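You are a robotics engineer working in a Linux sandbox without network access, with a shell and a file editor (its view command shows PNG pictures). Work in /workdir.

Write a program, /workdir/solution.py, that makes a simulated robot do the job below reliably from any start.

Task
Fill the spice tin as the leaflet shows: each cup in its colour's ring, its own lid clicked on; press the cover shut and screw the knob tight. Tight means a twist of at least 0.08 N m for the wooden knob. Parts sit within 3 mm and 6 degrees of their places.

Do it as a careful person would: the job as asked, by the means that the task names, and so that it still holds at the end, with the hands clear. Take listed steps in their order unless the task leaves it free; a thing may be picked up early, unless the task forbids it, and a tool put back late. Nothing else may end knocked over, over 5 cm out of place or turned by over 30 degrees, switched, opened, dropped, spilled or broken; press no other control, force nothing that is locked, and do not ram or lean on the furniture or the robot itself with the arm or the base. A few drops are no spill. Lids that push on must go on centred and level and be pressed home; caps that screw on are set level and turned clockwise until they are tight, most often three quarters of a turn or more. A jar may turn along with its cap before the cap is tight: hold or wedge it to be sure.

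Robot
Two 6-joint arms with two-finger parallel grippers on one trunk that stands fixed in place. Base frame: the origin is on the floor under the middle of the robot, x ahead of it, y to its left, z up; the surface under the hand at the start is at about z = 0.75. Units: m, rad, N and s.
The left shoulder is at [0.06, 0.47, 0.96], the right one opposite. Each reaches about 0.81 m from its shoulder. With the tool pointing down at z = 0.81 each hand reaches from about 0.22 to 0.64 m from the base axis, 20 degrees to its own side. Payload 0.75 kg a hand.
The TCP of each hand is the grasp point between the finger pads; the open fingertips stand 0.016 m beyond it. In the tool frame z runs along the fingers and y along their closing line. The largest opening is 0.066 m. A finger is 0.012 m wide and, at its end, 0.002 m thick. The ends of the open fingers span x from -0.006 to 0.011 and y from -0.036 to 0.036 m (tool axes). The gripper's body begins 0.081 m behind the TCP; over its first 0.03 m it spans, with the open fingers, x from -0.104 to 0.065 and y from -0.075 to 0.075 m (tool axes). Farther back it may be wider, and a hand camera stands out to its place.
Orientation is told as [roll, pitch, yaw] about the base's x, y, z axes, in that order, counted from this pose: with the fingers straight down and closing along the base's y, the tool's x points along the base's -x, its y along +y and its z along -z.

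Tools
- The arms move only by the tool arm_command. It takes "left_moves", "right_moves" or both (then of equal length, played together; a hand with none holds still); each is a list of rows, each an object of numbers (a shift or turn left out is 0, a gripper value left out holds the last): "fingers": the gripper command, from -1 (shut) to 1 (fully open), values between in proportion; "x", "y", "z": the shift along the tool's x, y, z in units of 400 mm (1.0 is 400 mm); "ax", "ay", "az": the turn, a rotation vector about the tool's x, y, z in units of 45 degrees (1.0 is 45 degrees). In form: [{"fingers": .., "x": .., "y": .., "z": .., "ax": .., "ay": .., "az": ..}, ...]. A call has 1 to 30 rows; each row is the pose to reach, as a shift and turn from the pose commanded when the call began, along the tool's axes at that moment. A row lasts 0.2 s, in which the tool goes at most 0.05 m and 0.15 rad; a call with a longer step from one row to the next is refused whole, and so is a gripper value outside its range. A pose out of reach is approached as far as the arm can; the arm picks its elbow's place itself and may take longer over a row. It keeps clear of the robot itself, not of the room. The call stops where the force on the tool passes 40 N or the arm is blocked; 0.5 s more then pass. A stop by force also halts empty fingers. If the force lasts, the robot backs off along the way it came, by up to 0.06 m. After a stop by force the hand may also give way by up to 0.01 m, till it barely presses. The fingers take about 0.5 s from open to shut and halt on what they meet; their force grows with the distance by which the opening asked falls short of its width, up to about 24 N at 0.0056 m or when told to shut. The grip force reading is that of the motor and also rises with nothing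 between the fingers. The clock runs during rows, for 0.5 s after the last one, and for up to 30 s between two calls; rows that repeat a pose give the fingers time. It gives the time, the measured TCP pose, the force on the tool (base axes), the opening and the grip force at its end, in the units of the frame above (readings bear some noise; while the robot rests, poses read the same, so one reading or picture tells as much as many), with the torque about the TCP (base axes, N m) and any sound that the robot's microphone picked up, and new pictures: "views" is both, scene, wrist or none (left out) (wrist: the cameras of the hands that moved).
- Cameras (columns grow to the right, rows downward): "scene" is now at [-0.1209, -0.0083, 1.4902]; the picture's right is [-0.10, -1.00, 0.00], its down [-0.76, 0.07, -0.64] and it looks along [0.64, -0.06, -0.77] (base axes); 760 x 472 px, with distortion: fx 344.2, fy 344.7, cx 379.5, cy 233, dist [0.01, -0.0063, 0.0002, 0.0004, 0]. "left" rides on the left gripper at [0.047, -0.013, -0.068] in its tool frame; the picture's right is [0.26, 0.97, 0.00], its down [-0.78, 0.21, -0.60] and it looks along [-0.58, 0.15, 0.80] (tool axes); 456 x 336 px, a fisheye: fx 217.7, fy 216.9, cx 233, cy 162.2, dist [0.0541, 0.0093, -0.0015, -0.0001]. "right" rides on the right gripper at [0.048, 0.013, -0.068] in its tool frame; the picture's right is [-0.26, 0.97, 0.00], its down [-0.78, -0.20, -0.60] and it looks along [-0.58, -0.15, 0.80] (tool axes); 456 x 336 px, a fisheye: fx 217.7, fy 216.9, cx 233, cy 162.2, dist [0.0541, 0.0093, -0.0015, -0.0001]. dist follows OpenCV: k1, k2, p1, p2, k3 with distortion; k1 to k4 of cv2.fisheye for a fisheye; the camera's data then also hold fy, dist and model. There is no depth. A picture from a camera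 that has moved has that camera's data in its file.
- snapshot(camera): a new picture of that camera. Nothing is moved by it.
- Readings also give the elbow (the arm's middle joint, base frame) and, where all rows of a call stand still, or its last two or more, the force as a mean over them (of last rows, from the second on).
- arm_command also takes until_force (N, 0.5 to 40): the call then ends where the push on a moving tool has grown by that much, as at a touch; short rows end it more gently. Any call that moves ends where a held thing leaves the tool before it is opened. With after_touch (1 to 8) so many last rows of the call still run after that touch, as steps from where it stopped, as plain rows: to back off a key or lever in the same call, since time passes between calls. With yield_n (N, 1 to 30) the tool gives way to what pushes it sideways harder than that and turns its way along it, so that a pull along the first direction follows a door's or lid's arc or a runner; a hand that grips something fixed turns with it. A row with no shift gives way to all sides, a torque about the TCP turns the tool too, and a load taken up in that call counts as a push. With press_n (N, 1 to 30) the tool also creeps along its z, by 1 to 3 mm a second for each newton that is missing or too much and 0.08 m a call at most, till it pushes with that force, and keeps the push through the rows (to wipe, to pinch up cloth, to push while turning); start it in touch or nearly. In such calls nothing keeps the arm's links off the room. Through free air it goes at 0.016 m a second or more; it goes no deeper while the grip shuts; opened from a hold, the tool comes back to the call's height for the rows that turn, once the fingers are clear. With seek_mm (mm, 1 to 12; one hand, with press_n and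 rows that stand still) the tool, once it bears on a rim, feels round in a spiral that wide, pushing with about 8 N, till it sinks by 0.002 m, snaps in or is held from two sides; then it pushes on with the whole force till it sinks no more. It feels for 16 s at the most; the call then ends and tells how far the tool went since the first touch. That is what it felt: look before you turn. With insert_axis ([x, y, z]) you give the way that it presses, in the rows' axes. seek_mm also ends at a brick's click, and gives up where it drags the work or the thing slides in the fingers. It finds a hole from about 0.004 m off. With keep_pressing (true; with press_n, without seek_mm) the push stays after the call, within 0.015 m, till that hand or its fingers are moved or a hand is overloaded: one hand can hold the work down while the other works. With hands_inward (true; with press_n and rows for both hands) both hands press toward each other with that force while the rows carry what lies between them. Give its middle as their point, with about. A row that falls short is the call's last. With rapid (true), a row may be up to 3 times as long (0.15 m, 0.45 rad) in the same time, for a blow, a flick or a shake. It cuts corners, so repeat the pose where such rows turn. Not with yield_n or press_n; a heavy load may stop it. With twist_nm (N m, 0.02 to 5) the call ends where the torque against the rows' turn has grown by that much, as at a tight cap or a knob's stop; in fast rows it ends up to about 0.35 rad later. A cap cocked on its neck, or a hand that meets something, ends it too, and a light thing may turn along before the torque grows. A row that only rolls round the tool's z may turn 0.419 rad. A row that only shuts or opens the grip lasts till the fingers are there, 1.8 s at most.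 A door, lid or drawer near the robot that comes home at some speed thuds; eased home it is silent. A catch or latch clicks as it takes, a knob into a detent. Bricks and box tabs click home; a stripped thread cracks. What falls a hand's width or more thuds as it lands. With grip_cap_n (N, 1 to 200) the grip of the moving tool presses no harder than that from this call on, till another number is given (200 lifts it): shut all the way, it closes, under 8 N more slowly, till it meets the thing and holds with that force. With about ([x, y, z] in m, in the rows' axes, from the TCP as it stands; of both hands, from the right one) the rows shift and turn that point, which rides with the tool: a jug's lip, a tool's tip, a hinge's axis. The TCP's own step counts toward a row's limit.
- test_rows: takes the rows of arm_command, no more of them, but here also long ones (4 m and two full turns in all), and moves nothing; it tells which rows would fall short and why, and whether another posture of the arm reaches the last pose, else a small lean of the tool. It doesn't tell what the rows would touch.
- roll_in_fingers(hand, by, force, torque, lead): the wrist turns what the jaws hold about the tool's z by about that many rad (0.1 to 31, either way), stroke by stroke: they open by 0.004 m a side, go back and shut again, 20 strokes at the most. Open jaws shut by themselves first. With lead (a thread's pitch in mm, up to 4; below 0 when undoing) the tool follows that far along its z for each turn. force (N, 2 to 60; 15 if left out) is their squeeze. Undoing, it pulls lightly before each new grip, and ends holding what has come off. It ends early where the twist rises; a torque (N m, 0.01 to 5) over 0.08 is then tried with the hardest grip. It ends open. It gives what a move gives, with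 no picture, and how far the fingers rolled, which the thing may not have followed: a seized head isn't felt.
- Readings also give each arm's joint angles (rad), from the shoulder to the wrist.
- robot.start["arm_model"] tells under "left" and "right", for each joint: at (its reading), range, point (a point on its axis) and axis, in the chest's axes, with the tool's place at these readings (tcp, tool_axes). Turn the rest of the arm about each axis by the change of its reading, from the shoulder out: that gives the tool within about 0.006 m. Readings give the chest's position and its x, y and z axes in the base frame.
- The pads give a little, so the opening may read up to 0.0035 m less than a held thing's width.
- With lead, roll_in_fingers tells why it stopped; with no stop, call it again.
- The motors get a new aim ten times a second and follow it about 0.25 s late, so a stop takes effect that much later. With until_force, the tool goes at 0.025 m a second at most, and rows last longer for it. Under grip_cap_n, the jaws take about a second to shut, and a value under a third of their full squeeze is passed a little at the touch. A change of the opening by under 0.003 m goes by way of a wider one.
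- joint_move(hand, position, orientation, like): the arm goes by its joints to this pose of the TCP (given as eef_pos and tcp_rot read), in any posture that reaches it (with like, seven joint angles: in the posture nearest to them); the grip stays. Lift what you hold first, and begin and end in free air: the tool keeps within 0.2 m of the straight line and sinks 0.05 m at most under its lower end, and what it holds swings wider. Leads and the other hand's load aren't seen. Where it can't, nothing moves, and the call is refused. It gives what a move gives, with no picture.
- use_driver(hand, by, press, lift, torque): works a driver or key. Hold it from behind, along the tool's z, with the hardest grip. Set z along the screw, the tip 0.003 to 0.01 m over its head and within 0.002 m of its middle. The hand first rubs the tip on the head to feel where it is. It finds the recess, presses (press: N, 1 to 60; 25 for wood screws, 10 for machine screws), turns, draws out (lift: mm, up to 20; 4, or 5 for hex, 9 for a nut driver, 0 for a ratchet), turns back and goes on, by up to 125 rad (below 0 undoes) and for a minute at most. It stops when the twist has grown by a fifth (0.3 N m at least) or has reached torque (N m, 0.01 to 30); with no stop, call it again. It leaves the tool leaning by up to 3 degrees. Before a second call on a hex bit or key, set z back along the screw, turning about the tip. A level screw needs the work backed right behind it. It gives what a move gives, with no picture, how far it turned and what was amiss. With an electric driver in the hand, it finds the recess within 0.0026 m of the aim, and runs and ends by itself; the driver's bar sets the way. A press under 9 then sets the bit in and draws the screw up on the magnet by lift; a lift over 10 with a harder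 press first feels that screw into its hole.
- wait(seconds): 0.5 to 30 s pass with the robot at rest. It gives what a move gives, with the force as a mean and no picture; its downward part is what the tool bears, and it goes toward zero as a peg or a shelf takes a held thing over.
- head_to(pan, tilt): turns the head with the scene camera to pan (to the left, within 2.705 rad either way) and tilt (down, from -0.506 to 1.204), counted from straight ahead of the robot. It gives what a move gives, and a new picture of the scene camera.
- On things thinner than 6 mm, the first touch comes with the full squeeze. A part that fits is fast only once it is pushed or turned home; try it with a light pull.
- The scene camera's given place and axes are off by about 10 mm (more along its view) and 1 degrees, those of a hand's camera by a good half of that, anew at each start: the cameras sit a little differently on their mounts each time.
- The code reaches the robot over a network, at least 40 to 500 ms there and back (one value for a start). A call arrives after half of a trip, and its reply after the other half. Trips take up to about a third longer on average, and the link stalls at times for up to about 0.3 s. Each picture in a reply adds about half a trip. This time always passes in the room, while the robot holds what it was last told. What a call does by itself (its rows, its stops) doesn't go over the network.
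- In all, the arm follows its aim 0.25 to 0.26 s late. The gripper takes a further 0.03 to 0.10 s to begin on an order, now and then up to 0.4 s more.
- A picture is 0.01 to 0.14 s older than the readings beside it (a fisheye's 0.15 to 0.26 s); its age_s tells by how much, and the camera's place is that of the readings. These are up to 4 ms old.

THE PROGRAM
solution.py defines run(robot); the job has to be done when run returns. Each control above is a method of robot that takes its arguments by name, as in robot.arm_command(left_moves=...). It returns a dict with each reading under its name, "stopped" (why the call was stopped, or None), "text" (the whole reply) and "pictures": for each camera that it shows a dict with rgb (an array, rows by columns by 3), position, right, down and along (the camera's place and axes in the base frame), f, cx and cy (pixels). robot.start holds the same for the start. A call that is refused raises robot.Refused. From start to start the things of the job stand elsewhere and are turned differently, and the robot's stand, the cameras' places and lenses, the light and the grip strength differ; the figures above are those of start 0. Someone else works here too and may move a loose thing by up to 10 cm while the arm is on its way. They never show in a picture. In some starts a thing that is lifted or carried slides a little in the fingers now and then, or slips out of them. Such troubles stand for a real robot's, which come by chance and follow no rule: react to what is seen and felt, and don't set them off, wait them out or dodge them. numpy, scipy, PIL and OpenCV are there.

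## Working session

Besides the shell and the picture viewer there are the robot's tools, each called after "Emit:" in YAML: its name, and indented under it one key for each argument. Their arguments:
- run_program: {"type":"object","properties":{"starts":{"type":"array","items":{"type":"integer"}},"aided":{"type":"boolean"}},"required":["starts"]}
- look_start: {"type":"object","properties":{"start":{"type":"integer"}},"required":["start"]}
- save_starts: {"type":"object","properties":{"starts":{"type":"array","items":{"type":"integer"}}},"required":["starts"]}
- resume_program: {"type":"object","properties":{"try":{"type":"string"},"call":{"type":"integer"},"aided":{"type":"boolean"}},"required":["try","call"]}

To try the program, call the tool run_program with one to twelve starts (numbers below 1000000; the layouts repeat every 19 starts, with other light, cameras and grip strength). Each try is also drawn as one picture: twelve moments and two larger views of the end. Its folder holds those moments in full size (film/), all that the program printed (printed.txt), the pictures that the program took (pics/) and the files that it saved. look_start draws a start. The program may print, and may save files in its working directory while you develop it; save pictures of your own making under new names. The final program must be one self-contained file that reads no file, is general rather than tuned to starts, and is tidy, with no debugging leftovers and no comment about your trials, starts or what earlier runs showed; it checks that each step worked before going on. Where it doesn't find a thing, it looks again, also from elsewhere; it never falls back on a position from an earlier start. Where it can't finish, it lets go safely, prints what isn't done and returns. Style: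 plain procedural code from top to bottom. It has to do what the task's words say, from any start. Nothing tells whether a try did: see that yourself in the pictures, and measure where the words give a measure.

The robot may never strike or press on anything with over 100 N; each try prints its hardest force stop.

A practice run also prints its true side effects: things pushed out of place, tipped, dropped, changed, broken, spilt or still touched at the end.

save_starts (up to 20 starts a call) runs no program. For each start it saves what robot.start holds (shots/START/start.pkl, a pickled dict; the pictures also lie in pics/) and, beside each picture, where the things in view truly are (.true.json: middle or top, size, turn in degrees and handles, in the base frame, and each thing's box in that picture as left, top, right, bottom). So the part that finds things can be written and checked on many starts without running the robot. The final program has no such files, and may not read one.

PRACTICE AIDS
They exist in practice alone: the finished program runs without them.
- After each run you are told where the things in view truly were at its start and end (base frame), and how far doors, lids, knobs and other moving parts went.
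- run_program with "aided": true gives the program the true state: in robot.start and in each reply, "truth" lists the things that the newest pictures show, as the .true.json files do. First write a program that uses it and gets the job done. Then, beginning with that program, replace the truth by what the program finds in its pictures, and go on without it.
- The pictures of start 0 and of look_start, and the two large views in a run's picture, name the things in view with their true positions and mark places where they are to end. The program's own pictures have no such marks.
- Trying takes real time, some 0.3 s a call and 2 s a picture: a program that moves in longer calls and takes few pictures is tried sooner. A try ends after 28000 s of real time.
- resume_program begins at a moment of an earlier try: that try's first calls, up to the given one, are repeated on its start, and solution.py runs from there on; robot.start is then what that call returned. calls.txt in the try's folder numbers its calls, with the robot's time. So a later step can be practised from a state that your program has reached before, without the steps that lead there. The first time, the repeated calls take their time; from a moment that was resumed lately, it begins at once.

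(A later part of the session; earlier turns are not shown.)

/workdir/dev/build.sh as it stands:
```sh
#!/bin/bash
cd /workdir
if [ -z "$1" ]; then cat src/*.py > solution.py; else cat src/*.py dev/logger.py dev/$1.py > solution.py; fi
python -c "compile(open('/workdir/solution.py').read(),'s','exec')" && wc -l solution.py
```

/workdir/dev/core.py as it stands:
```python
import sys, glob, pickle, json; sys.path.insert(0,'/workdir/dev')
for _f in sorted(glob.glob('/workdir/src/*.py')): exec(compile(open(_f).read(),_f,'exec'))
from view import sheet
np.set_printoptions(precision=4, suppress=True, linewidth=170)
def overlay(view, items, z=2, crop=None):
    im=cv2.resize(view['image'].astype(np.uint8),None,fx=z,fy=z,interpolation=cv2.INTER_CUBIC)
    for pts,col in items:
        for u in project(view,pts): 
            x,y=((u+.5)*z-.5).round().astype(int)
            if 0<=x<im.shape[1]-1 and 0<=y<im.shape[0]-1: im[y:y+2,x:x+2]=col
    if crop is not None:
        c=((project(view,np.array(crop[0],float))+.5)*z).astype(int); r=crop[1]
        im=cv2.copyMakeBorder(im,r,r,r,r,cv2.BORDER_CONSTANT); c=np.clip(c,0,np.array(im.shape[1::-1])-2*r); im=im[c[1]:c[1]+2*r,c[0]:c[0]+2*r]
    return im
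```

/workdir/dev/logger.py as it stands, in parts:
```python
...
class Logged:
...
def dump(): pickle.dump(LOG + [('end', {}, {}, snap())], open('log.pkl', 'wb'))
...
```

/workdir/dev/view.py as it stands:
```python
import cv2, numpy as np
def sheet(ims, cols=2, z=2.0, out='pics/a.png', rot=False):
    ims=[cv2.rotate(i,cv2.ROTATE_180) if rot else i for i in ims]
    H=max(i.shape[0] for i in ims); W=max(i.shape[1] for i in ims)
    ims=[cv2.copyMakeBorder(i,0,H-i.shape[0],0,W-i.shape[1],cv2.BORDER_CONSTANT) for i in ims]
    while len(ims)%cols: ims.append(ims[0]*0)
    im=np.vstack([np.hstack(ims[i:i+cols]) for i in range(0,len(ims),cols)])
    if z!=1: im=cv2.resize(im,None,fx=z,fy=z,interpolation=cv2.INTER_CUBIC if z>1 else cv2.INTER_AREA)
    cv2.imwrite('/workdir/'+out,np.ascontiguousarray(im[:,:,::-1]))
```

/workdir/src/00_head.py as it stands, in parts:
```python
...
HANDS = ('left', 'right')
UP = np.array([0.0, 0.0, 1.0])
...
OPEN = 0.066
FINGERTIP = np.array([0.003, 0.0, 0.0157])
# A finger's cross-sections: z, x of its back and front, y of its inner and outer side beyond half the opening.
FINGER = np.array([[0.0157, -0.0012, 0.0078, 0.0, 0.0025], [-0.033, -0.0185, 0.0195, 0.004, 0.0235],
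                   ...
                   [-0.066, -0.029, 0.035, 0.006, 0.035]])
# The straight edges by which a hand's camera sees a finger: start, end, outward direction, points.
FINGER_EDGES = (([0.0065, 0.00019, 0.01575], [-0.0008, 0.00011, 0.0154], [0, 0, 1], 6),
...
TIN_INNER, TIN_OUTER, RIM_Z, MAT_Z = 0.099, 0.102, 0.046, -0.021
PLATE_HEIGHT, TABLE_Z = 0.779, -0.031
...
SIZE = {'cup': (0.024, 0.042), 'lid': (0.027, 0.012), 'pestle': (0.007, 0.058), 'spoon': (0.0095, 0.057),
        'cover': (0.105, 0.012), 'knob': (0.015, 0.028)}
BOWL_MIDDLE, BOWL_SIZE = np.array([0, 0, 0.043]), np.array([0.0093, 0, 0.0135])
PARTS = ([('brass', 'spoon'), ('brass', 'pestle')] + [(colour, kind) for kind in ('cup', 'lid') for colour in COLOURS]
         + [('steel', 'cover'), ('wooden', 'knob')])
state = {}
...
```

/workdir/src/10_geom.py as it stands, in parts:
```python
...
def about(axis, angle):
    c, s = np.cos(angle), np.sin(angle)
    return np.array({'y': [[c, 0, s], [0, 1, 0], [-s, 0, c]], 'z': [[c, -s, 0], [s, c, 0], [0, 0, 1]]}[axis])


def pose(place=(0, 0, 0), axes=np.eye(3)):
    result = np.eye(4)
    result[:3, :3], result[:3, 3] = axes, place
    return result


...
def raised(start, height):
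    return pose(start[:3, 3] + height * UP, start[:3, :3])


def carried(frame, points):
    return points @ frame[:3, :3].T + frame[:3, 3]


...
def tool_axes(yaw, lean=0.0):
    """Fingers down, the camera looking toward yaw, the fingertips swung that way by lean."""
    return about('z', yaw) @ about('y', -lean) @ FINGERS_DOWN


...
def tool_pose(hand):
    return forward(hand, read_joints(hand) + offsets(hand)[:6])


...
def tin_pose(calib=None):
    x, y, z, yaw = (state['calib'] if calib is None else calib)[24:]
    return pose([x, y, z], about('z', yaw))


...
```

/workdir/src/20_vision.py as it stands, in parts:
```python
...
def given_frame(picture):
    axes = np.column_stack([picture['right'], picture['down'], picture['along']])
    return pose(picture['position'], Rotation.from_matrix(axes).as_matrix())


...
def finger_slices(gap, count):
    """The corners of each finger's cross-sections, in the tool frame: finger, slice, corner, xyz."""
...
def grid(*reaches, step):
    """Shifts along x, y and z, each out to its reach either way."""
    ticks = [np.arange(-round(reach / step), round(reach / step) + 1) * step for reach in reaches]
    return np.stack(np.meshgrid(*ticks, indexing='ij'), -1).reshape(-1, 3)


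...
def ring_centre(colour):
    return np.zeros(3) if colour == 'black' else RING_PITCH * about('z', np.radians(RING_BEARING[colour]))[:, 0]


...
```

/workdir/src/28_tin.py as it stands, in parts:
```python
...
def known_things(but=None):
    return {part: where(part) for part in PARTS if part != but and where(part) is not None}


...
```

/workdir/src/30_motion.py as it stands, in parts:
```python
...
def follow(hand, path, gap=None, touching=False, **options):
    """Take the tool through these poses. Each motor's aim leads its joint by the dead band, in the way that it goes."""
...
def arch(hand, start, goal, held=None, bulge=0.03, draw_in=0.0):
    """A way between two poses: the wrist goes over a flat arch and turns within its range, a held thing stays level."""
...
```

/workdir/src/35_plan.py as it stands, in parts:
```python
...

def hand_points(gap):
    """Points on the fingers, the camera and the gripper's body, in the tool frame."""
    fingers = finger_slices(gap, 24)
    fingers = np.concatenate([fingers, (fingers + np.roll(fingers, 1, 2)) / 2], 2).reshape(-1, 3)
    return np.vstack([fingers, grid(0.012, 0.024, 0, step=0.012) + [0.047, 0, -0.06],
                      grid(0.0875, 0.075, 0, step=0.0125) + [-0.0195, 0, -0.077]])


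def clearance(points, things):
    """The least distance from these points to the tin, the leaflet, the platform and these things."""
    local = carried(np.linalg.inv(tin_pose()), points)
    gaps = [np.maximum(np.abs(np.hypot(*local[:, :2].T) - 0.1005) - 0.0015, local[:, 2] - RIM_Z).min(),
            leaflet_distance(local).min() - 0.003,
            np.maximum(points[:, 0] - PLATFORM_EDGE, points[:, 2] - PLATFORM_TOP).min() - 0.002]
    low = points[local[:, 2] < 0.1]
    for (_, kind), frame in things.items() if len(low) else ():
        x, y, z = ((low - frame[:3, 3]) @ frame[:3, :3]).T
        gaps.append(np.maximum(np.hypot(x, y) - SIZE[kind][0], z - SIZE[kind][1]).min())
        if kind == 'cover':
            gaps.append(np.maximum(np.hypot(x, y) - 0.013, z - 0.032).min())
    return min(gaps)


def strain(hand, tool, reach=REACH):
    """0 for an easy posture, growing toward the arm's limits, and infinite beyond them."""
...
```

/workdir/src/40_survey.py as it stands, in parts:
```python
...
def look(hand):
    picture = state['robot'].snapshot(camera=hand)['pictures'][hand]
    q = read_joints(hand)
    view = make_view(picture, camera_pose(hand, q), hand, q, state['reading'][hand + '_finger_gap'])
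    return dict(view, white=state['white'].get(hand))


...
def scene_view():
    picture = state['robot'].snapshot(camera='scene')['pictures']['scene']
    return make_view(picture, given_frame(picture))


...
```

```bash
cd /workdir && python - <<'E'
s=open('src/00_head.py').read()
s=s.replace("""BOWL_MIDDLE, BOWL_SIZE""","""# Where a part is gripped: the height of the pads above its foot, and its width there.
GRIP = {'cup': (0.032, 0.048), 'lid': (0.007, 0.054), 'pestle': (0.051, 0.014), 'spoon': (0.044, 0.002),
        'cover': (0.018, 0.026), 'knob': (0.0185, 0.0296)}
SEAT_Z = {'cup': -0.016, 'lid': 0.017, 'pestle': -0.016, 'spoon': -0.016, 'cover': 0.037, 'knob': 0.0605}
SMALL_HOLE = {'pestle': (-0.0425, 0.0736), 'spoon': (-0.0425, -0.0736)}
BOWL_MIDDLE, BOWL_SIZE""")
s=s.replace("""FINGERTIP = np.array([0.003, 0.0, 0.0157])
""","""FINGERTIP, PAD = np.array([0.003, 0.0, 0.0157]), np.array([0.0025, 0.0, 0.0117])
""")
open('src/00_head.py','w').write(s)
E
cat > src/36_grips.py <<'E'


def seat_in_tin(part):
    colour, kind = part
    x, y = ring_centre(colour)[:2] if kind in ('cup', 'lid') else SMALL_HOLE.get(kind, (0, 0))
    return pose([x, y, SEAT_Z[kind]], about('z', -np.pi / 2 if kind == 'spoon' else 0))


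def grip_pose(kind, yaw, lean):
    """The tool's pose in the frame of the part that it holds."""
    axes = tool_axes(yaw, lean)
    return pose(GRIP[kind][0] * UP - axes @ PAD, axes)


def carry_height(frame):
    """How far a part at this pose must rise to pass over the tin."""
    return max(0.02, tin_pose()[2, 3] + RIM_Z + 0.012 - frame[2, 3])


def grip_costs(hand, part, frame, lean, yaws, gap, things):
    """How awkward and how cramped it is to hold the part at this pose from each of these yaws."""
    points, costs = hand_points(min(gap, OPEN)), []
    near = {other: at for other, at in things.items()
            if np.linalg.norm(at[:3, 3] - frame[:3, 3]) < 0.13 + SIZE[other[1]][0]}
    for yaw in yaws:
        tool = frame @ grip_pose(part[1], yaw, lean)
        cost = max(strain(hand, tool), strain(hand, raised(tool, carry_height(frame))))
        if cost < np.inf:
            room = clearance(carried(tool, points), near)
            cost += np.interp(room, [-0.002, 0.002, 0.006, 0.015], [8, 1, 0.2, 0], np.inf)
        costs.append(cost)
    return np.array(costs)


def yaws_for(kind):
    return np.radians([-90, 90]) + np.pi / 2 if kind == 'spoon' else np.radians(np.arange(-180, 180, 7.5))


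def plan_carry(part, start, goal, hands=HANDS):
    """The best way for one hand to take the part from start to goal: cost, hand, lean, yaw at each of the two."""
    kind, things, best = part[1], known_things(part), (np.inf, None, None, None, None)
    below = {other: at for other, at in things.items() if other[0] != part[0] or kind != 'lid'}
    yaws = yaws_for(kind)
    for hand in hands:
        for lean in (0, 0.1, 0.2, 0.3, 0.45, 0.6, 0.75):
            if 1.5 * lean < best[0]:
                taking = grip_costs(hand, part, start, lean, yaws, GRIP[kind][1] + 0.014, things)
                if taking.min() < best[0]:
                    leaving = grip_costs(hand, part, goal, lean, yaws, GRIP[kind][1] + 0.006, below)
                    cost = 1.5 * lean + taking.min() + leaving.min()
                    if cost < best[0]:
                        best = (cost, hand, lean, yaws[taking.argmin()], yaws[leaving.argmin()])
    return best
E
cat > dev/pg.py <<'E'
exec(open('/workdir/dev/core.py').read())
import time
LAY=pickle.load(open('dev/lay.pkl','rb'))
for i in range(19):
    tin,loose=LAY[i]; state['calib']=np.r_[np.zeros(24),tin[:3,3],0]; state['loose']=dict(loose); state['placed']={}
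    if i in (3,4,6,16): state['loose'][PARTS[-1]]=pose(tin[:3,3]+[.141,-.005,MAT_Z])
    if i in (5,12,15): state['loose'][PARTS[-1]]=pose(tin[:3,3]+[.213,-.155,-.03])
    t0=time.time(); out=[]
    for p in PARTS:
        c,h,l,y0,y1=plan_carry(p,state['loose'][p],tin@seat_in_tin(p))
        out.append('%s%s:%s'%(p[0][:3],p[1][0],'--' if h is None else '%s%.1f/%.2g'%(h[0].upper(),c,l)))
        state['placed'][p]=seat_in_tin(p); del state['loose'][p]
    print(i,tin[:2,3].round(2),'%.0fs'%(time.time()-t0),' '.join(out))
E
python dev/pg.py
```

```text
0 [ 0.45 -0.06] 2s bras:L2.4/0.75 brap:L6.4/0.3 blac:L0.8/0.45 yelc:L1.9/0.6 broc:L3.5/0.75 redc:R1.1/0.45 grec:-- bluc:L5.8/0.1 orac:L2.0/0.6 blal:L1.4/0.45 yell:R1.0/0.3 brol:L2.4/0.75 redl:R1.6/0.2 grel:R1.4/0.2 blul:L3.1/0.1 oral:R2.8/0 stec:R0.1/0 wook:R0.4/0
1 [ 0.35 -0.01] 2s bras:L1.4/0.6 brap:L0.9/0 blac:L0.1/0 yelc:L0.3/0 broc:L0.7/0.3 redc:L1.0/0.3 grec:L1.0/0.45 bluc:L1.7/0 orac:L1.2/0.2 blal:L0.2/0 yell:R1.1/0.2 brol:L1.4/0.2 redl:R1.5/0.45 grel:R1.5/0.2 blul:L2.6/0 oral:R2.9/0 stec:R0.0/0 wook:R0.3/0
2 [ 0.45 -0.16] 2s bras:-- brap:R1.4/0.6 blac:R8.0/0.75 yelc:-- broc:R3.5/0.75 redc:R1.2/0.45 grec:R1.3/0.45 bluc:L7.6/0.6 orac:R1.9/0.6 blal:L9.2/0.75 yell:R0.4/0 brol:-- redl:R1.0/0.1 grel:R1.3/0.2 blul:L8.1/0.6 oral:R2.9/0 stec:R0.0/0 wook:R0.2/0
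3 [ 0.45 -0.01] 2s bras:L1.2/0.6 brap:L2.8/0.2 blac:L0.5/0.3 yelc:L1.1/0.45 broc:L1.2/0.45 redc:L1.6/0.1 grec:L6.1/0.6 bluc:L1.8/0 orac:L1.6/0.45 blal:L0.9/0.3 yell:R1.6/0.45 brol:L1.7/0.6 redl:R2.0/0.45 grel:R1.6/0.1 blul:L2.4/0 oral:R2.8/0 stec:R0.4/0.2 wook:--
4 [ 0.4  -0.01] 2s bras:L1.3/0.6 brap:L0.9/0 blac:L0.3/0.1 yelc:L0.8/0.2 broc:L1.0/0.45 redc:L1.3/0.2 grec:L1.6/0.45 bluc:L1.7/0 orac:L1.4/0.2 blal:L0.8/0 yell:R1.2/0.3 brol:L1.3/0.45 redl:R1.7/0.3 grel:R1.4/0.2 blul:L2.7/0 oral:R2.8/0 stec:R0.2/0.1 wook:--
5 [ 0.45 -0.06] 2s bras:L2.3/0.75 brap:L6.4/0.3 blac:L0.8/0.45 yelc:R1.3/0.45 broc:L3.7/0.75 redc:R1.1/0.45 grec:-- bluc:R3.6/0.75 orac:L2.0/0.6 blal:L1.4/0.45 yell:R1.0/0.3 brol:L2.3/0.75 redl:R1.6/0.2 grel:R1.3/0.2 blul:L3.0/0.1 oral:R2.8/0 stec:R0.1/0 wook:R1.4/0.6
6 [ 0.45 -0.11] 1s bras:-- brap:R2.2/0.75 blac:L1.6/0.6 yelc:R1.2/0.45 broc:-- redc:R0.7/0.3 grec:-- bluc:L7.0/0.3 orac:R2.1/0.6 blal:L1.8/0.6 yell:R0.7/0.1 brol:R1.6/0.45 redl:R1.0/0.1 grel:R1.4/0.2 blul:L6.9/0.45 oral:R2.8/0 stec:R0.0/0 wook:--
7 [ 0.4  -0.01] 2s bras:L1.3/0.6 brap:L0.9/0 blac:L0.3/0.1 yelc:L0.8/0.2 broc:L1.0/0.45 redc:L1.3/0.2 grec:L1.7/0.45 bluc:L1.7/0 orac:L1.4/0.2 blal:L0.8/0 yell:R1.2/0.3 brol:L1.4/0.45 redl:R1.7/0.3 grel:R1.4/0.2 blul:L2.7/0 oral:R2.8/0 stec:R0.2/0.1 wook:R0.4/0
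8 [ 0.4  -0.06] 2s bras:L1.3/0.6 brap:L1.3/0 blac:L0.6/0.3 yelc:R1.2/0.45 broc:L1.3/0.6 redc:R0.7/0.3 grec:L7.2/0.75 bluc:L2.0/0 orac:L1.7/0.6 blal:L1.4/0.45 yell:R0.8/0.1 brol:L1.8/0.6 redl:R1.2/0.1 grel:R1.4/0.2 blul:L2.7/0 oral:R2.8/0 stec:R0.0/0 wook:R2.7/0.75
9 [ 0.4  -0.06] 2s bras:L1.3/0.6 brap:L1.3/0 blac:L0.6/0.3 yelc:R1.0/0.45 broc:L1.4/0.6 redc:R0.7/0.3 grec:L7.2/0.75 bluc:L2.0/0 orac:L1.7/0.6 blal:L1.0/0.3 yell:R0.8/0.1 brol:L1.8/0.6 redl:R1.2/0.1 grel:R1.3/0.2 blul:L2.6/0 oral:R2.8/0 stec:R0.0/0 wook:L2.7/0.75
10 [ 0.45 -0.16] 2s bras:-- brap:R1.4/0.6 blac:R8.0/0.75 yelc:R0.8/0.3 broc:R3.5/0.75 redc:R3.6/0.75 grec:R1.0/0.3 bluc:L7.6/0.6 orac:R1.9/0.6 blal:L9.1/0.75 yell:R0.3/0 brol:R1.1/0.2 redl:R0.9/0.1 grel:R1.3/0.2 blul:L8.1/0.6 oral:R2.9/0 stec:R0.0/0 wook:--
11 [0.4  0.04] 2s bras:L1.4/0.6 brap:L0.9/0 blac:L0.0/0 yelc:L0.3/0 broc:L0.7/0.3 redc:L0.9/0.3 grec:L1.0/0.3 bluc:L1.7/0 orac:L1.2/0.2 blal:L0.5/0 yell:R1.6/0.45 brol:L1.2/0.1 redl:R3.2/0.6 grel:L1.8/0.6 blul:L2.6/0 oral:R2.8/0 stec:R0.5/0.2 wook:L2.1/0.75
12 [ 0.35 -0.11] 2s bras:L1.6/0.6 brap:R1.1/0.6 blac:L1.2/0.6 yelc:R0.6/0.3 broc:L1.6/0.6 redc:R0.8/0.3 grec:R1.7/0.45 bluc:L5.8/0.1 orac:L1.8/0.6 blal:L1.3/0.3 yell:R0.8/0.1 brol:L1.9/0.6 redl:R1.2/0.1 grel:R1.6/0.2 blul:L3.1/0.1 oral:R2.8/0 stec:R0.0/0 wook:R0.2/0
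13 [ 0.4  -0.01] 2s bras:L1.3/0.6 brap:L0.9/0 blac:L0.3/0.1 yelc:L0.8/0.2 broc:L1.0/0.45 redc:L1.3/0.2 grec:L1.6/0.45 bluc:L1.7/0 orac:L1.4/0.2 blal:L0.5/0.1 yell:R1.1/0.3 brol:L1.3/0.45 redl:R1.7/0.3 grel:R1.4/0.2 blul:L2.5/0 oral:R2.8/0 stec:R0.2/0.1 wook:R0.4/0
14 [ 0.35 -0.01] 2s bras:L1.4/0.6 brap:L0.9/0 blac:L0.1/0 yelc:L0.3/0 broc:L0.9/0.3 redc:L1.0/0.3 grec:L1.0/0.45 bluc:L1.7/0 orac:L1.2/0.2 blal:L0.2/0 yell:R1.1/0.2 brol:L1.4/0.2 redl:R1.5/0.45 grel:R1.5/0.2 blul:L2.6/0 oral:R2.9/0 stec:R0.0/0 wook:R0.3/0
15 [ 0.5  -0.11] 2s bras:-- brap:L7.0/0.6 blac:L7.8/0.75 yelc:R7.0/0.6 broc:-- redc:R1.0/0.3 grec:R7.8/0.75 bluc:L7.5/0.6 orac:R2.0/0.45 blal:L6.8/0.75 yell:R1.0/0.3 brol:-- redl:R1.5/0.2 grel:R1.3/0.2 blul:L7.1/0.45 oral:R2.8/0 stec:R0.1/0 wook:R1.6/0.6
16 [ 0.35 -0.01] 2s bras:L1.4/0.6 brap:L0.9/0 blac:L0.1/0 yelc:L0.3/0 broc:L0.8/0.3 redc:L1.0/0.3 grec:L1.0/0.45 bluc:L1.9/0 orac:L1.2/0.2 blal:L0.4/0 yell:R1.1/0.2 brol:L1.4/0.3 redl:R1.4/0.1 grel:R1.4/0.2 blul:L2.4/0 oral:R2.8/0 stec:R0.0/0 wook:--
17 [0.45 0.04] 2s bras:L1.3/0.6 brap:L1.1/0 blac:L0.2/0.1 yelc:L0.7/0.2 broc:L0.9/0.45 redc:L1.2/0.2 grec:L1.3/0.45 bluc:L1.8/0 orac:L1.3/0.2 blal:L0.5/0 yell:R2.0/0.6 brol:L1.4/0.45 redl:R8.3/0.6 grel:L2.2/0.6 blul:L2.5/0 oral:L2.9/0.3 stec:R0.7/0.45 wook:R2.4/0.75
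18 [ 0.4  -0.16] 2s bras:-- brap:R1.1/0.45 blac:R0.5/0.3 yelc:R1.2/0.45 broc:-- redc:R0.7/0.3 grec:R2.1/0.6 bluc:L7.6/0.6 orac:R4.2/0.6 blal:R2.3/0.75 yell:R0.4/0 brol:R0.9/0.2 redl:R1.1/0.1 grel:R1.5/0.2 blul:R3.4/0.75 oral:R3.0/0 stec:R0.0/0 wook:R0.2/0
```

```bash
cd /workdir && cat > dev/e8.py <<'E'
def run(robot):
    robot = Logged(robot)
    state.update(robot=robot, reading=robot.start, calib=np.r_[np.zeros(24), 0.45, 0, PLATE_HEIGHT, 0],
                 slack={hand: np.zeros(6) for hand in HANDS}, loose={}, placed={}, white={})
    state['mount'] = {hand: np.linalg.inv(tool_pose(hand)) @ given_frame(robot.start['pictures'][hand]) for hand in HANDS}
    V = []
    try:
        follow('left', arch('left', tool_pose('left'), pose([0.33, 0.02, 1.03], tool_axes(-np.pi / 2, 0.9))), gap=OPEN)
        for yaw in (0, np.pi / 2, np.pi, -np.pi / 2 + 0.2):
            follow('right', arch('right', tool_pose('right'), pose([0.33, -0.2, 0.96], tool_axes(yaw))), gap=OPEN if yaw < 2 else 0.03)
            V.append((look('left'), scene_view(), tool_pose('right')))
        pickle.dump(V, open('v.pkl', 'wb'))
    finally:
        dump()
E
dev/build.sh e8
```

```text
981 solution.py
```

Emit:
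run_program:
  starts: [0]

```text
start 0: the program ran to its end; ended at 37 s after 14 calls; force stops 0; side effects: none; picture: runs/011_start0/film.png
truly, at the start (base frame, m): green spice cup middle [0.462, 0.377, 0.776], turned -63.0 degrees; brown spice cup middle [0.604, 0.342, 0.779], turned -73.0 degrees; yellow spice cup middle [0.49, 0.11, 0.779], turned -90.0 degrees; red spice cup middle [0.33, 0.11, 0.779], turned -90.0 degrees; blue spice cup middle [0.49, 0.29, 0.779], turned -90.0 degrees; orange spice cup middle [0.41, 0.11, 0.779], turned -90.0 degrees; black spice cup middle [0.46, 0.182, 0.779], turned 34.0 degrees; brass spice spoon middle [0.57, 0.29, 0.786], turned -90.0 degrees; brass pestle middle [0.57, 0.11, 0.787], turned -90.0 degrees; green cup lid middle [0.304, -0.283, 0.764], turned -176.0 degrees; brown cup lid middle [0.33, 0.2, 0.764], turned -90.0 degrees; yellow cup lid middle [0.325, -0.49, 0.762], turned -28.0 degrees; red cup lid middle [0.33, -0.36, 0.764], turned -90.0 degrees; blue cup lid middle [0.314, 0.325, 0.764], turned -169.0 degrees; orange cup lid middle [0.451, -0.211, 0.764], turned 9.0 degrees; black cup lid middle [0.57, 0.2, 0.764], turned -90.0 degrees
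truly, at the end (base frame, m): green spice cup middle [0.462, 0.377, 0.776], turned -63.0 degrees; brown spice cup middle [0.604, 0.342, 0.779], turned -73.0 degrees; yellow spice cup middle [0.49, 0.11, 0.779], turned -90.0 degrees; red spice cup middle [0.33, 0.11, 0.779], turned -90.0 degrees; blue spice cup middle [0.49, 0.29, 0.779], turned -90.0 degrees; orange spice cup middle [0.41, 0.11, 0.779], turned -90.0 degrees; black spice cup middle [0.46, 0.182, 0.779], turned 34.0 degrees; brass spice spoon middle [0.57, 0.29, 0.786], turned -90.0 degrees; green cup lid middle [0.304, -0.283, 0.764], turned -176.0 degrees; brown cup lid middle [0.33, 0.2, 0.764], turned -90.0 degrees; yellow cup lid middle [0.325, -0.49, 0.762], turned -28.0 degrees; red cup lid middle [0.33, -0.36, 0.764], turned -90.0 degrees; blue cup lid middle [0.314, 0.325, 0.764], turned -169.0 degrees; orange cup lid middle [0.451, -0.211, 0.764], turned 9.0 degrees; black cup lid middle [0.57, 0.2, 0.764], turned -90.0 degrees; tin cover middle [0.546, -0.438, 0.774], turned -15.0 degrees
```

```bash
cd /workdir && cat > dev/g1.py <<'E'
exec(open('/workdir/dev/core.py').read())
V=pickle.load(open('runs/011_start0/v.pkl','rb'))
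ims=[]
for v,s,T in V:
    pts=carried(T,np.array([[x,y,z] for x in (-0.104,0.065) for y in np.arange(-.075,.076,.005) for z in (-.081,)]+[[x,y,-.081] for y in (-.075,.075) for x in np.arange(-.104,.065,.005)]))
    ims.append(overlay(dict(v,image=255*(v['image']/255)**.5),[(pts,(255,0,255)),(carried(T,np.array([[0,0,0.]])),(0,255,0))],2,(carried(T,np.array([0,0,-.06])),290))[::-1,::-1])
sheet(ims,2,1)
ims=[]
for v,s,T in V:
    ims.append(overlay(dict(s,image=255*(s['image']/255)**.5),[],3,(carried(T,np.array([0,0,-.06])),250)))
sheet(ims,2,1,out='pics/b.png')
E
python dev/g1.py
```

```text
(no output)
```

View /workdir/pics/a.png

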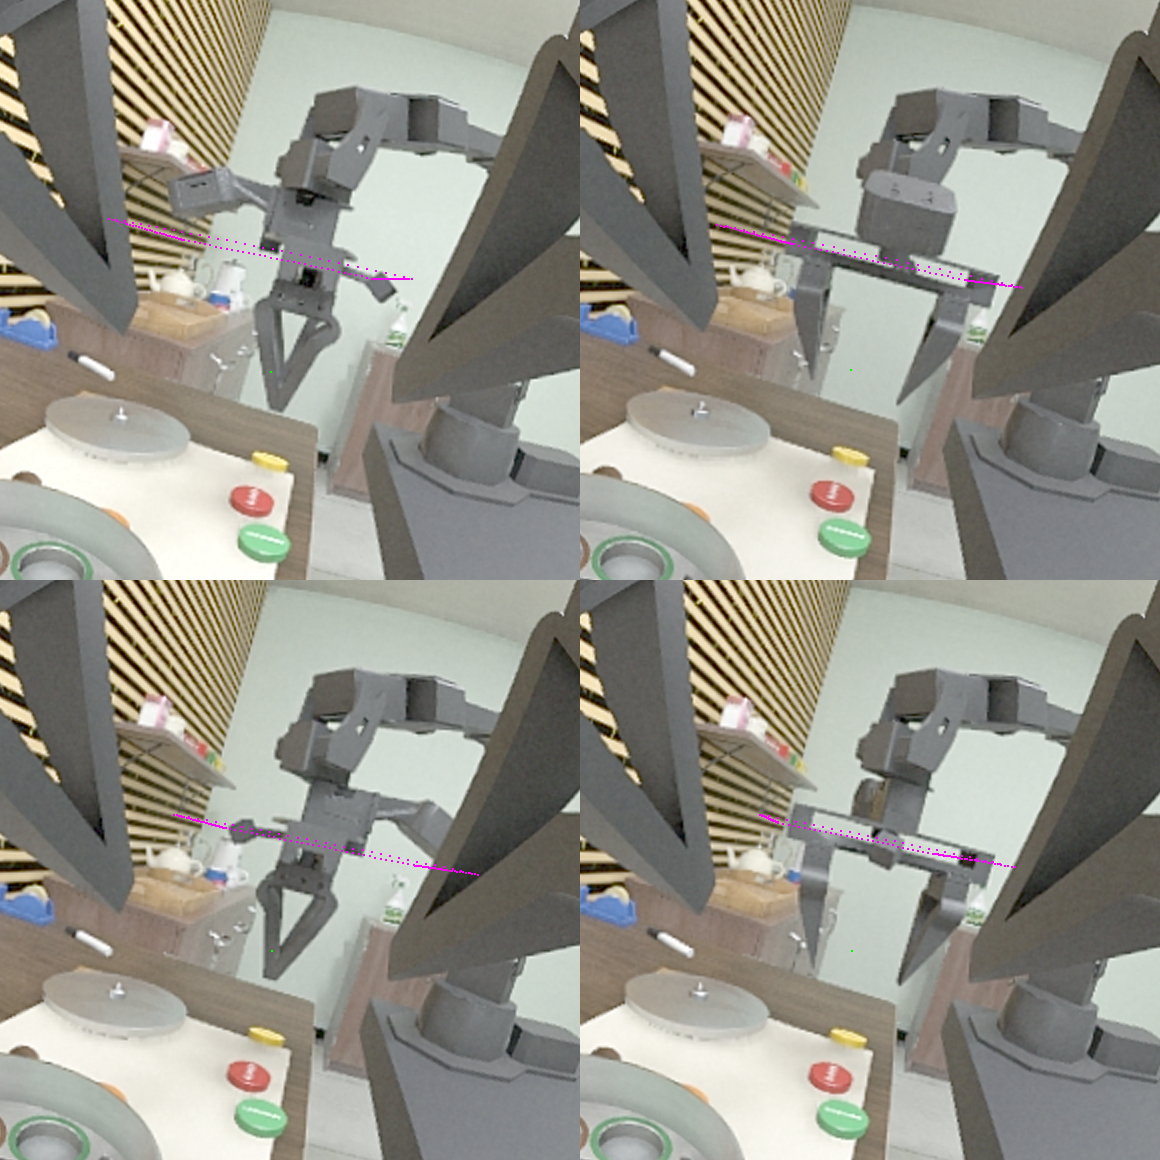

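```bash
cd /workdir && cat > dev/g1.py <<'E'
exec(open('/workdir/dev/core.py').read())
V=pickle.load(open('runs/011_start0/v.pkl','rb'))
ims=[]
for k,(v,s,T) in enumerate(V):
    if k not in (0,3): continue
    g=np.array([[x,0,z] for x in np.arange(-.12,.081,.01) for z in np.arange(-.14,.021,.01)])
    if k==3: g=g[:,[1,0,2]]+[0.03,0.02,0]
    big=g[(np.abs(g*20-np.round(g*20))[:,[0 if k==0 else 1,2]]<1e-6).all(1)]
    ims.append(overlay(dict(v,image=255*(v['image']/255)**.5),[(carried(T,g),(255,0,255)),(carried(T,big),(0,255,0))],4,(carried(T,np.array([-.01,0,-.06])),380))[::-1,::-1])
sheet(ims,2,1)
E
python dev/g1.py
```

```text
(no output)
```

View /workdir/pics/a.png

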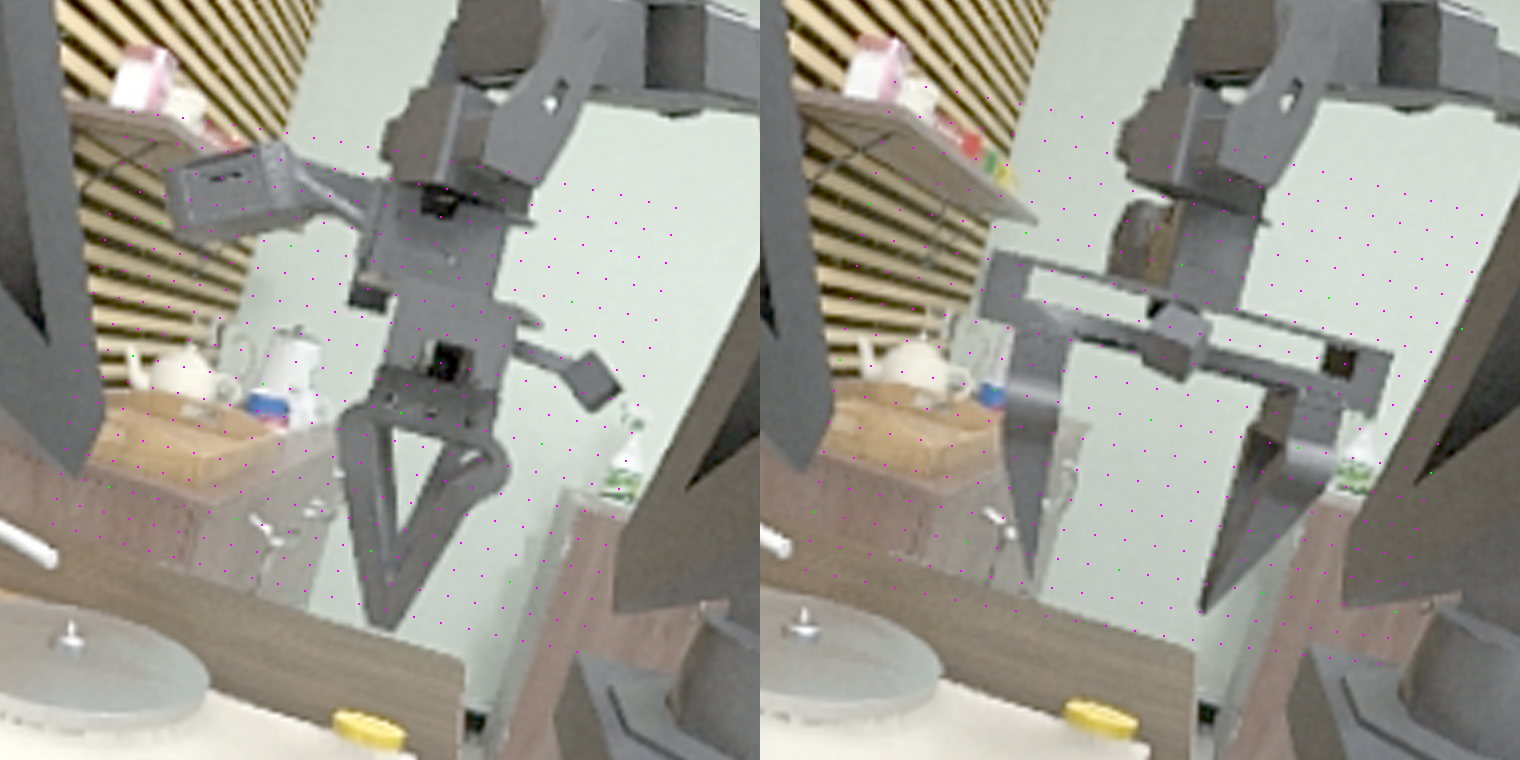

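```bash
cd /workdir && python - <<'E'
s=open('src/35_plan.py').read()
a=s.index('def hand_points'); b=s.index('def clearance')
s=s[:a]+'''def hand_points(gap):
    """Points on the fingers and on the gripper's body, in the tool frame."""
    fingers = finger_slices(gap, 24)
    fingers = np.concatenate([fingers, (fingers + np.roll(fingers, 1, 2)) / 2], 2).reshape(-1, 3)
    return np.vstack([fingers] + [grid(*reach, step=0.0125) + middle for middle, reach in HAND_BODY])


'''+s[b:]
open('src/35_plan.py','w').write(s)
s=open('src/00_head.py').read()
s=s.replace("""# The straight edges""","""# The undersides of the rail, the camera and the housing opposite it: middle and half size.
HAND_BODY = (([0, 0, -0.068], (0.025, 0.075, 0)), ([0.053, 0, -0.063], (0, 0.025, 0)),
             ([0.066, 0, -0.074], (0, 0.025, 0)), ([-0.081, 0, -0.098], (0.025, 0.025, 0)))
# The straight edges""")
open('src/00_head.py','w').write(s)
E
python dev/pg.py
```

```text
0 [ 0.45 -0.06] 2s bras:L1.7/0.75 brap:L6.3/0.3 blac:L0.8/0.45 yelc:L1.9/0.6 broc:L2.2/0.75 redc:R1.1/0.45 grec:-- bluc:L5.8/0.1 orac:L2.0/0.6 blal:L1.4/0.45 yell:R1.0/0.3 brol:L2.2/0.75 redl:R1.6/0.2 grel:R1.4/0.2 blul:L3.1/0.1 oral:R2.8/0 stec:R0.1/0 wook:R0.4/0
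1 [ 0.35 -0.01] 2s bras:L1.5/0.6 brap:L0.9/0 blac:L0.1/0 yelc:L0.3/0 broc:L0.7/0.3 redc:L1.0/0.3 grec:L1.0/0.45 bluc:L1.7/0 orac:L1.2/0.2 blal:L0.3/0 yell:R1.1/0.2 brol:L1.4/0.2 redl:R1.5/0.1 grel:R1.5/0.2 blul:L2.6/0 oral:R2.9/0 stec:R0.0/0 wook:R0.2/0
2 [ 0.45 -0.16] 1s bras:-- brap:R1.4/0.6 blac:R2.4/0.75 yelc:-- broc:R2.2/0.75 redc:R1.1/0.45 grec:R1.3/0.45 bluc:L7.6/0.6 orac:R1.9/0.6 blal:L2.6/0.75 yell:R0.4/0 brol:-- redl:R1.0/0.1 grel:R1.3/0.2 blul:L8.1/0.6 oral:R2.9/0 stec:R0.0/0 wook:R0.2/0
3 [ 0.45 -0.01] 2s bras:L1.3/0.6 brap:L1.6/0.1 blac:L0.5/0.3 yelc:L1.1/0.45 broc:L1.2/0.45 redc:L1.6/0.1 grec:L6.1/0.6 bluc:L1.8/0 orac:L1.6/0.45 blal:L0.9/0.3 yell:R1.6/0.45 brol:L1.6/0.45 redl:R2.0/0.45 grel:R1.6/0.1 blul:L2.4/0 oral:R2.8/0 stec:R0.4/0.2 wook:--
4 [ 0.4  -0.01] 2s bras:L1.4/0.6 brap:L0.9/0 blac:L0.3/0.1 yelc:L0.8/0.2 broc:L1.0/0.45 redc:L1.3/0.2 grec:L1.6/0.45 bluc:L1.7/0 orac:L1.4/0.2 blal:L0.6/0.2 yell:R1.2/0.3 brol:L1.3/0.45 redl:R1.7/0.3 grel:R1.4/0.2 blul:L2.7/0 oral:R2.8/0 stec:R0.2/0.1 wook:--
5 [ 0.45 -0.06] 1s bras:L1.6/0.75 brap:L6.3/0.3 blac:L0.8/0.45 yelc:R1.1/0.45 broc:L2.4/0.75 redc:R1.1/0.45 grec:-- bluc:R2.3/0.75 orac:L2.0/0.6 blal:L1.4/0.45 yell:R1.0/0.3 brol:L2.2/0.75 redl:R1.6/0.2 grel:R1.3/0.2 blul:L3.0/0.1 oral:R2.8/0 stec:R0.1/0 wook:R1.1/0.45
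6 [ 0.45 -0.11] 1s bras:-- brap:R2.4/0.75 blac:L1.6/0.6 yelc:R1.2/0.45 broc:-- redc:R0.7/0.3 grec:-- bluc:L7.0/0.3 orac:R2.1/0.6 blal:L1.8/0.6 yell:R0.7/0.1 brol:R1.6/0.45 redl:R1.0/0.1 grel:R1.4/0.2 blul:L6.9/0.45 oral:R2.8/0 stec:R0.0/0 wook:R8.4/0.3
7 [ 0.4  -0.01] 2s bras:L1.4/0.6 brap:L0.9/0 blac:L0.3/0.1 yelc:L0.8/0.2 broc:L1.0/0.45 redc:L1.3/0.2 grec:L1.7/0.45 bluc:L1.7/0 orac:L1.4/0.2 blal:L0.6/0.2 yell:R1.2/0.3 brol:L1.4/0.45 redl:R1.7/0.3 grel:R1.4/0.2 blul:L2.4/0 oral:R2.8/0 stec:R0.2/0.1 wook:R0.4/0
8 [ 0.4  -0.06] 2s bras:L1.4/0.6 brap:L1.2/0 blac:L0.6/0.3 yelc:R1.1/0.45 broc:L1.3/0.6 redc:R0.7/0.3 grec:L7.2/0.75 bluc:L2.0/0 orac:L1.7/0.6 blal:L1.0/0.3 yell:R0.8/0.1 brol:L1.8/0.6 redl:R1.2/0.1 grel:R1.4/0.2 blul:L2.7/0 oral:R2.8/0 stec:R0.0/0 wook:R1.4/0.2
9 [ 0.4  -0.06] 2s bras:L1.4/0.6 brap:L1.2/0 blac:L0.6/0.3 yelc:R1.0/0.45 broc:L1.4/0.6 redc:R0.7/0.3 grec:L7.2/0.75 bluc:L2.0/0 orac:L1.7/0.6 blal:L1.0/0.3 yell:R0.8/0.1 brol:L1.8/0.6 redl:R1.2/0.1 grel:R1.3/0.2 blul:L2.6/0 oral:R2.8/0 stec:R0.0/0 wook:L2.4/0.45
10 [ 0.45 -0.16] 2s bras:-- brap:R1.4/0.6 blac:R2.3/0.75 yelc:R0.8/0.3 broc:R2.2/0.75 redc:R2.3/0.75 grec:R1.0/0.3 bluc:L7.6/0.6 orac:R1.9/0.6 blal:L2.5/0.75 yell:R0.3/0 brol:R1.1/0.2 redl:R0.9/0.1 grel:R1.3/0.2 blul:L8.1/0.6 oral:R2.9/0 stec:R0.0/0 wook:R4.7/0.3
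11 [0.4  0.04] 2s bras:L1.4/0.6 brap:L0.9/0 blac:L0.0/0 yelc:L0.3/0 broc:L0.7/0.3 redc:L0.9/0.3 grec:L1.0/0.3 bluc:L1.7/0 orac:L1.2/0.2 blal:L0.4/0 yell:R1.6/0.45 brol:L1.2/0.1 redl:R3.2/0.6 grel:L1.8/0.6 blul:L2.6/0 oral:L2.7/0.3 stec:R0.5/0.2 wook:L1.3/0.3
12 [ 0.35 -0.11] 2s bras:L1.5/0.75 brap:R1.1/0.45 blac:L0.7/0.45 yelc:R0.6/0.3 broc:L1.6/0.6 redc:R0.8/0.3 grec:R1.7/0.45 bluc:L5.8/0.1 orac:L1.8/0.6 blal:L1.3/0.3 yell:R0.8/0.1 brol:L1.9/0.6 redl:R1.2/0.1 grel:R1.6/0.2 blul:L3.1/0.1 oral:R2.8/0 stec:R0.0/0 wook:R0.2/0
13 [ 0.4  -0.01] 2s bras:L1.4/0.6 brap:L0.9/0 blac:L0.3/0.1 yelc:L0.8/0.2 broc:L1.0/0.45 redc:L1.3/0.2 grec:L1.6/0.45 bluc:L1.7/0 orac:L1.4/0.2 blal:L0.5/0.1 yell:R1.1/0.3 brol:L1.3/0.45 redl:R1.7/0.3 grel:R1.4/0.2 blul:L2.5/0 oral:R2.8/0 stec:R0.2/0.1 wook:R0.4/0
14 [ 0.35 -0.01] 2s bras:L1.5/0.6 brap:L0.9/0 blac:L0.1/0 yelc:L0.3/0 broc:L0.9/0.3 redc:L1.0/0.3 grec:L1.0/0.45 bluc:L1.7/0 orac:L1.2/0.2 blal:L0.2/0 yell:R1.1/0.2 brol:L1.4/0.2 redl:R1.5/0.1 grel:R1.5/0.2 blul:L2.6/0 oral:R2.9/0 stec:R0.0/0 wook:R0.3/0
15 [ 0.5  -0.11] 1s bras:-- brap:L7.0/0.6 blac:L2.3/0.75 yelc:R5.1/0.6 broc:-- redc:R1.0/0.3 grec:R7.8/0.75 bluc:L7.5/0.6 orac:R2.0/0.45 blal:L2.4/0.75 yell:R1.0/0.3 brol:-- redl:R1.5/0.2 grel:R1.3/0.2 blul:L7.1/0.45 oral:R2.8/0 stec:R0.1/0 wook:R1.4/0.6
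16 [ 0.35 -0.01] 2s bras:L1.5/0.6 brap:L0.9/0 blac:L0.1/0 yelc:L0.3/0 broc:L0.8/0.3 redc:L1.0/0.3 grec:L1.0/0.45 bluc:L1.9/0 orac:L1.2/0.2 blal:L0.4/0 yell:R1.1/0.2 brol:L1.4/0.3 redl:R1.4/0.1 grel:R1.4/0.2 blul:L2.4/0 oral:R2.8/0 stec:R0.0/0 wook:R8.4/0.3
17 [0.45 0.04] 2s bras:L1.3/0.6 brap:L1.1/0 blac:L0.2/0.1 yelc:L0.7/0.2 broc:L0.9/0.45 redc:L1.2/0.2 grec:L1.3/0.45 bluc:L1.7/0 orac:L1.3/0.2 blal:L0.4/0.1 yell:R2.0/0.6 brol:L1.4/0.45 redl:R8.3/0.6 grel:L2.2/0.6 blul:L2.5/0 oral:L2.9/0.3 stec:R0.7/0.45 wook:R2.1/0.75
18 [ 0.4  -0.16] 2s bras:-- brap:R1.1/0.45 blac:R0.5/0.3 yelc:R0.6/0.3 broc:-- redc:R0.7/0.3 grec:R2.1/0.6 bluc:L7.6/0.6 orac:R4.2/0.6 blal:L2.4/0.75 yell:R0.4/0 brol:R0.8/0.2 redl:R1.1/0.1 grel:R1.5/0.2 blul:R3.4/0.75 oral:R3.0/0 stec:R0.0/0 wook:R0.2/0
```

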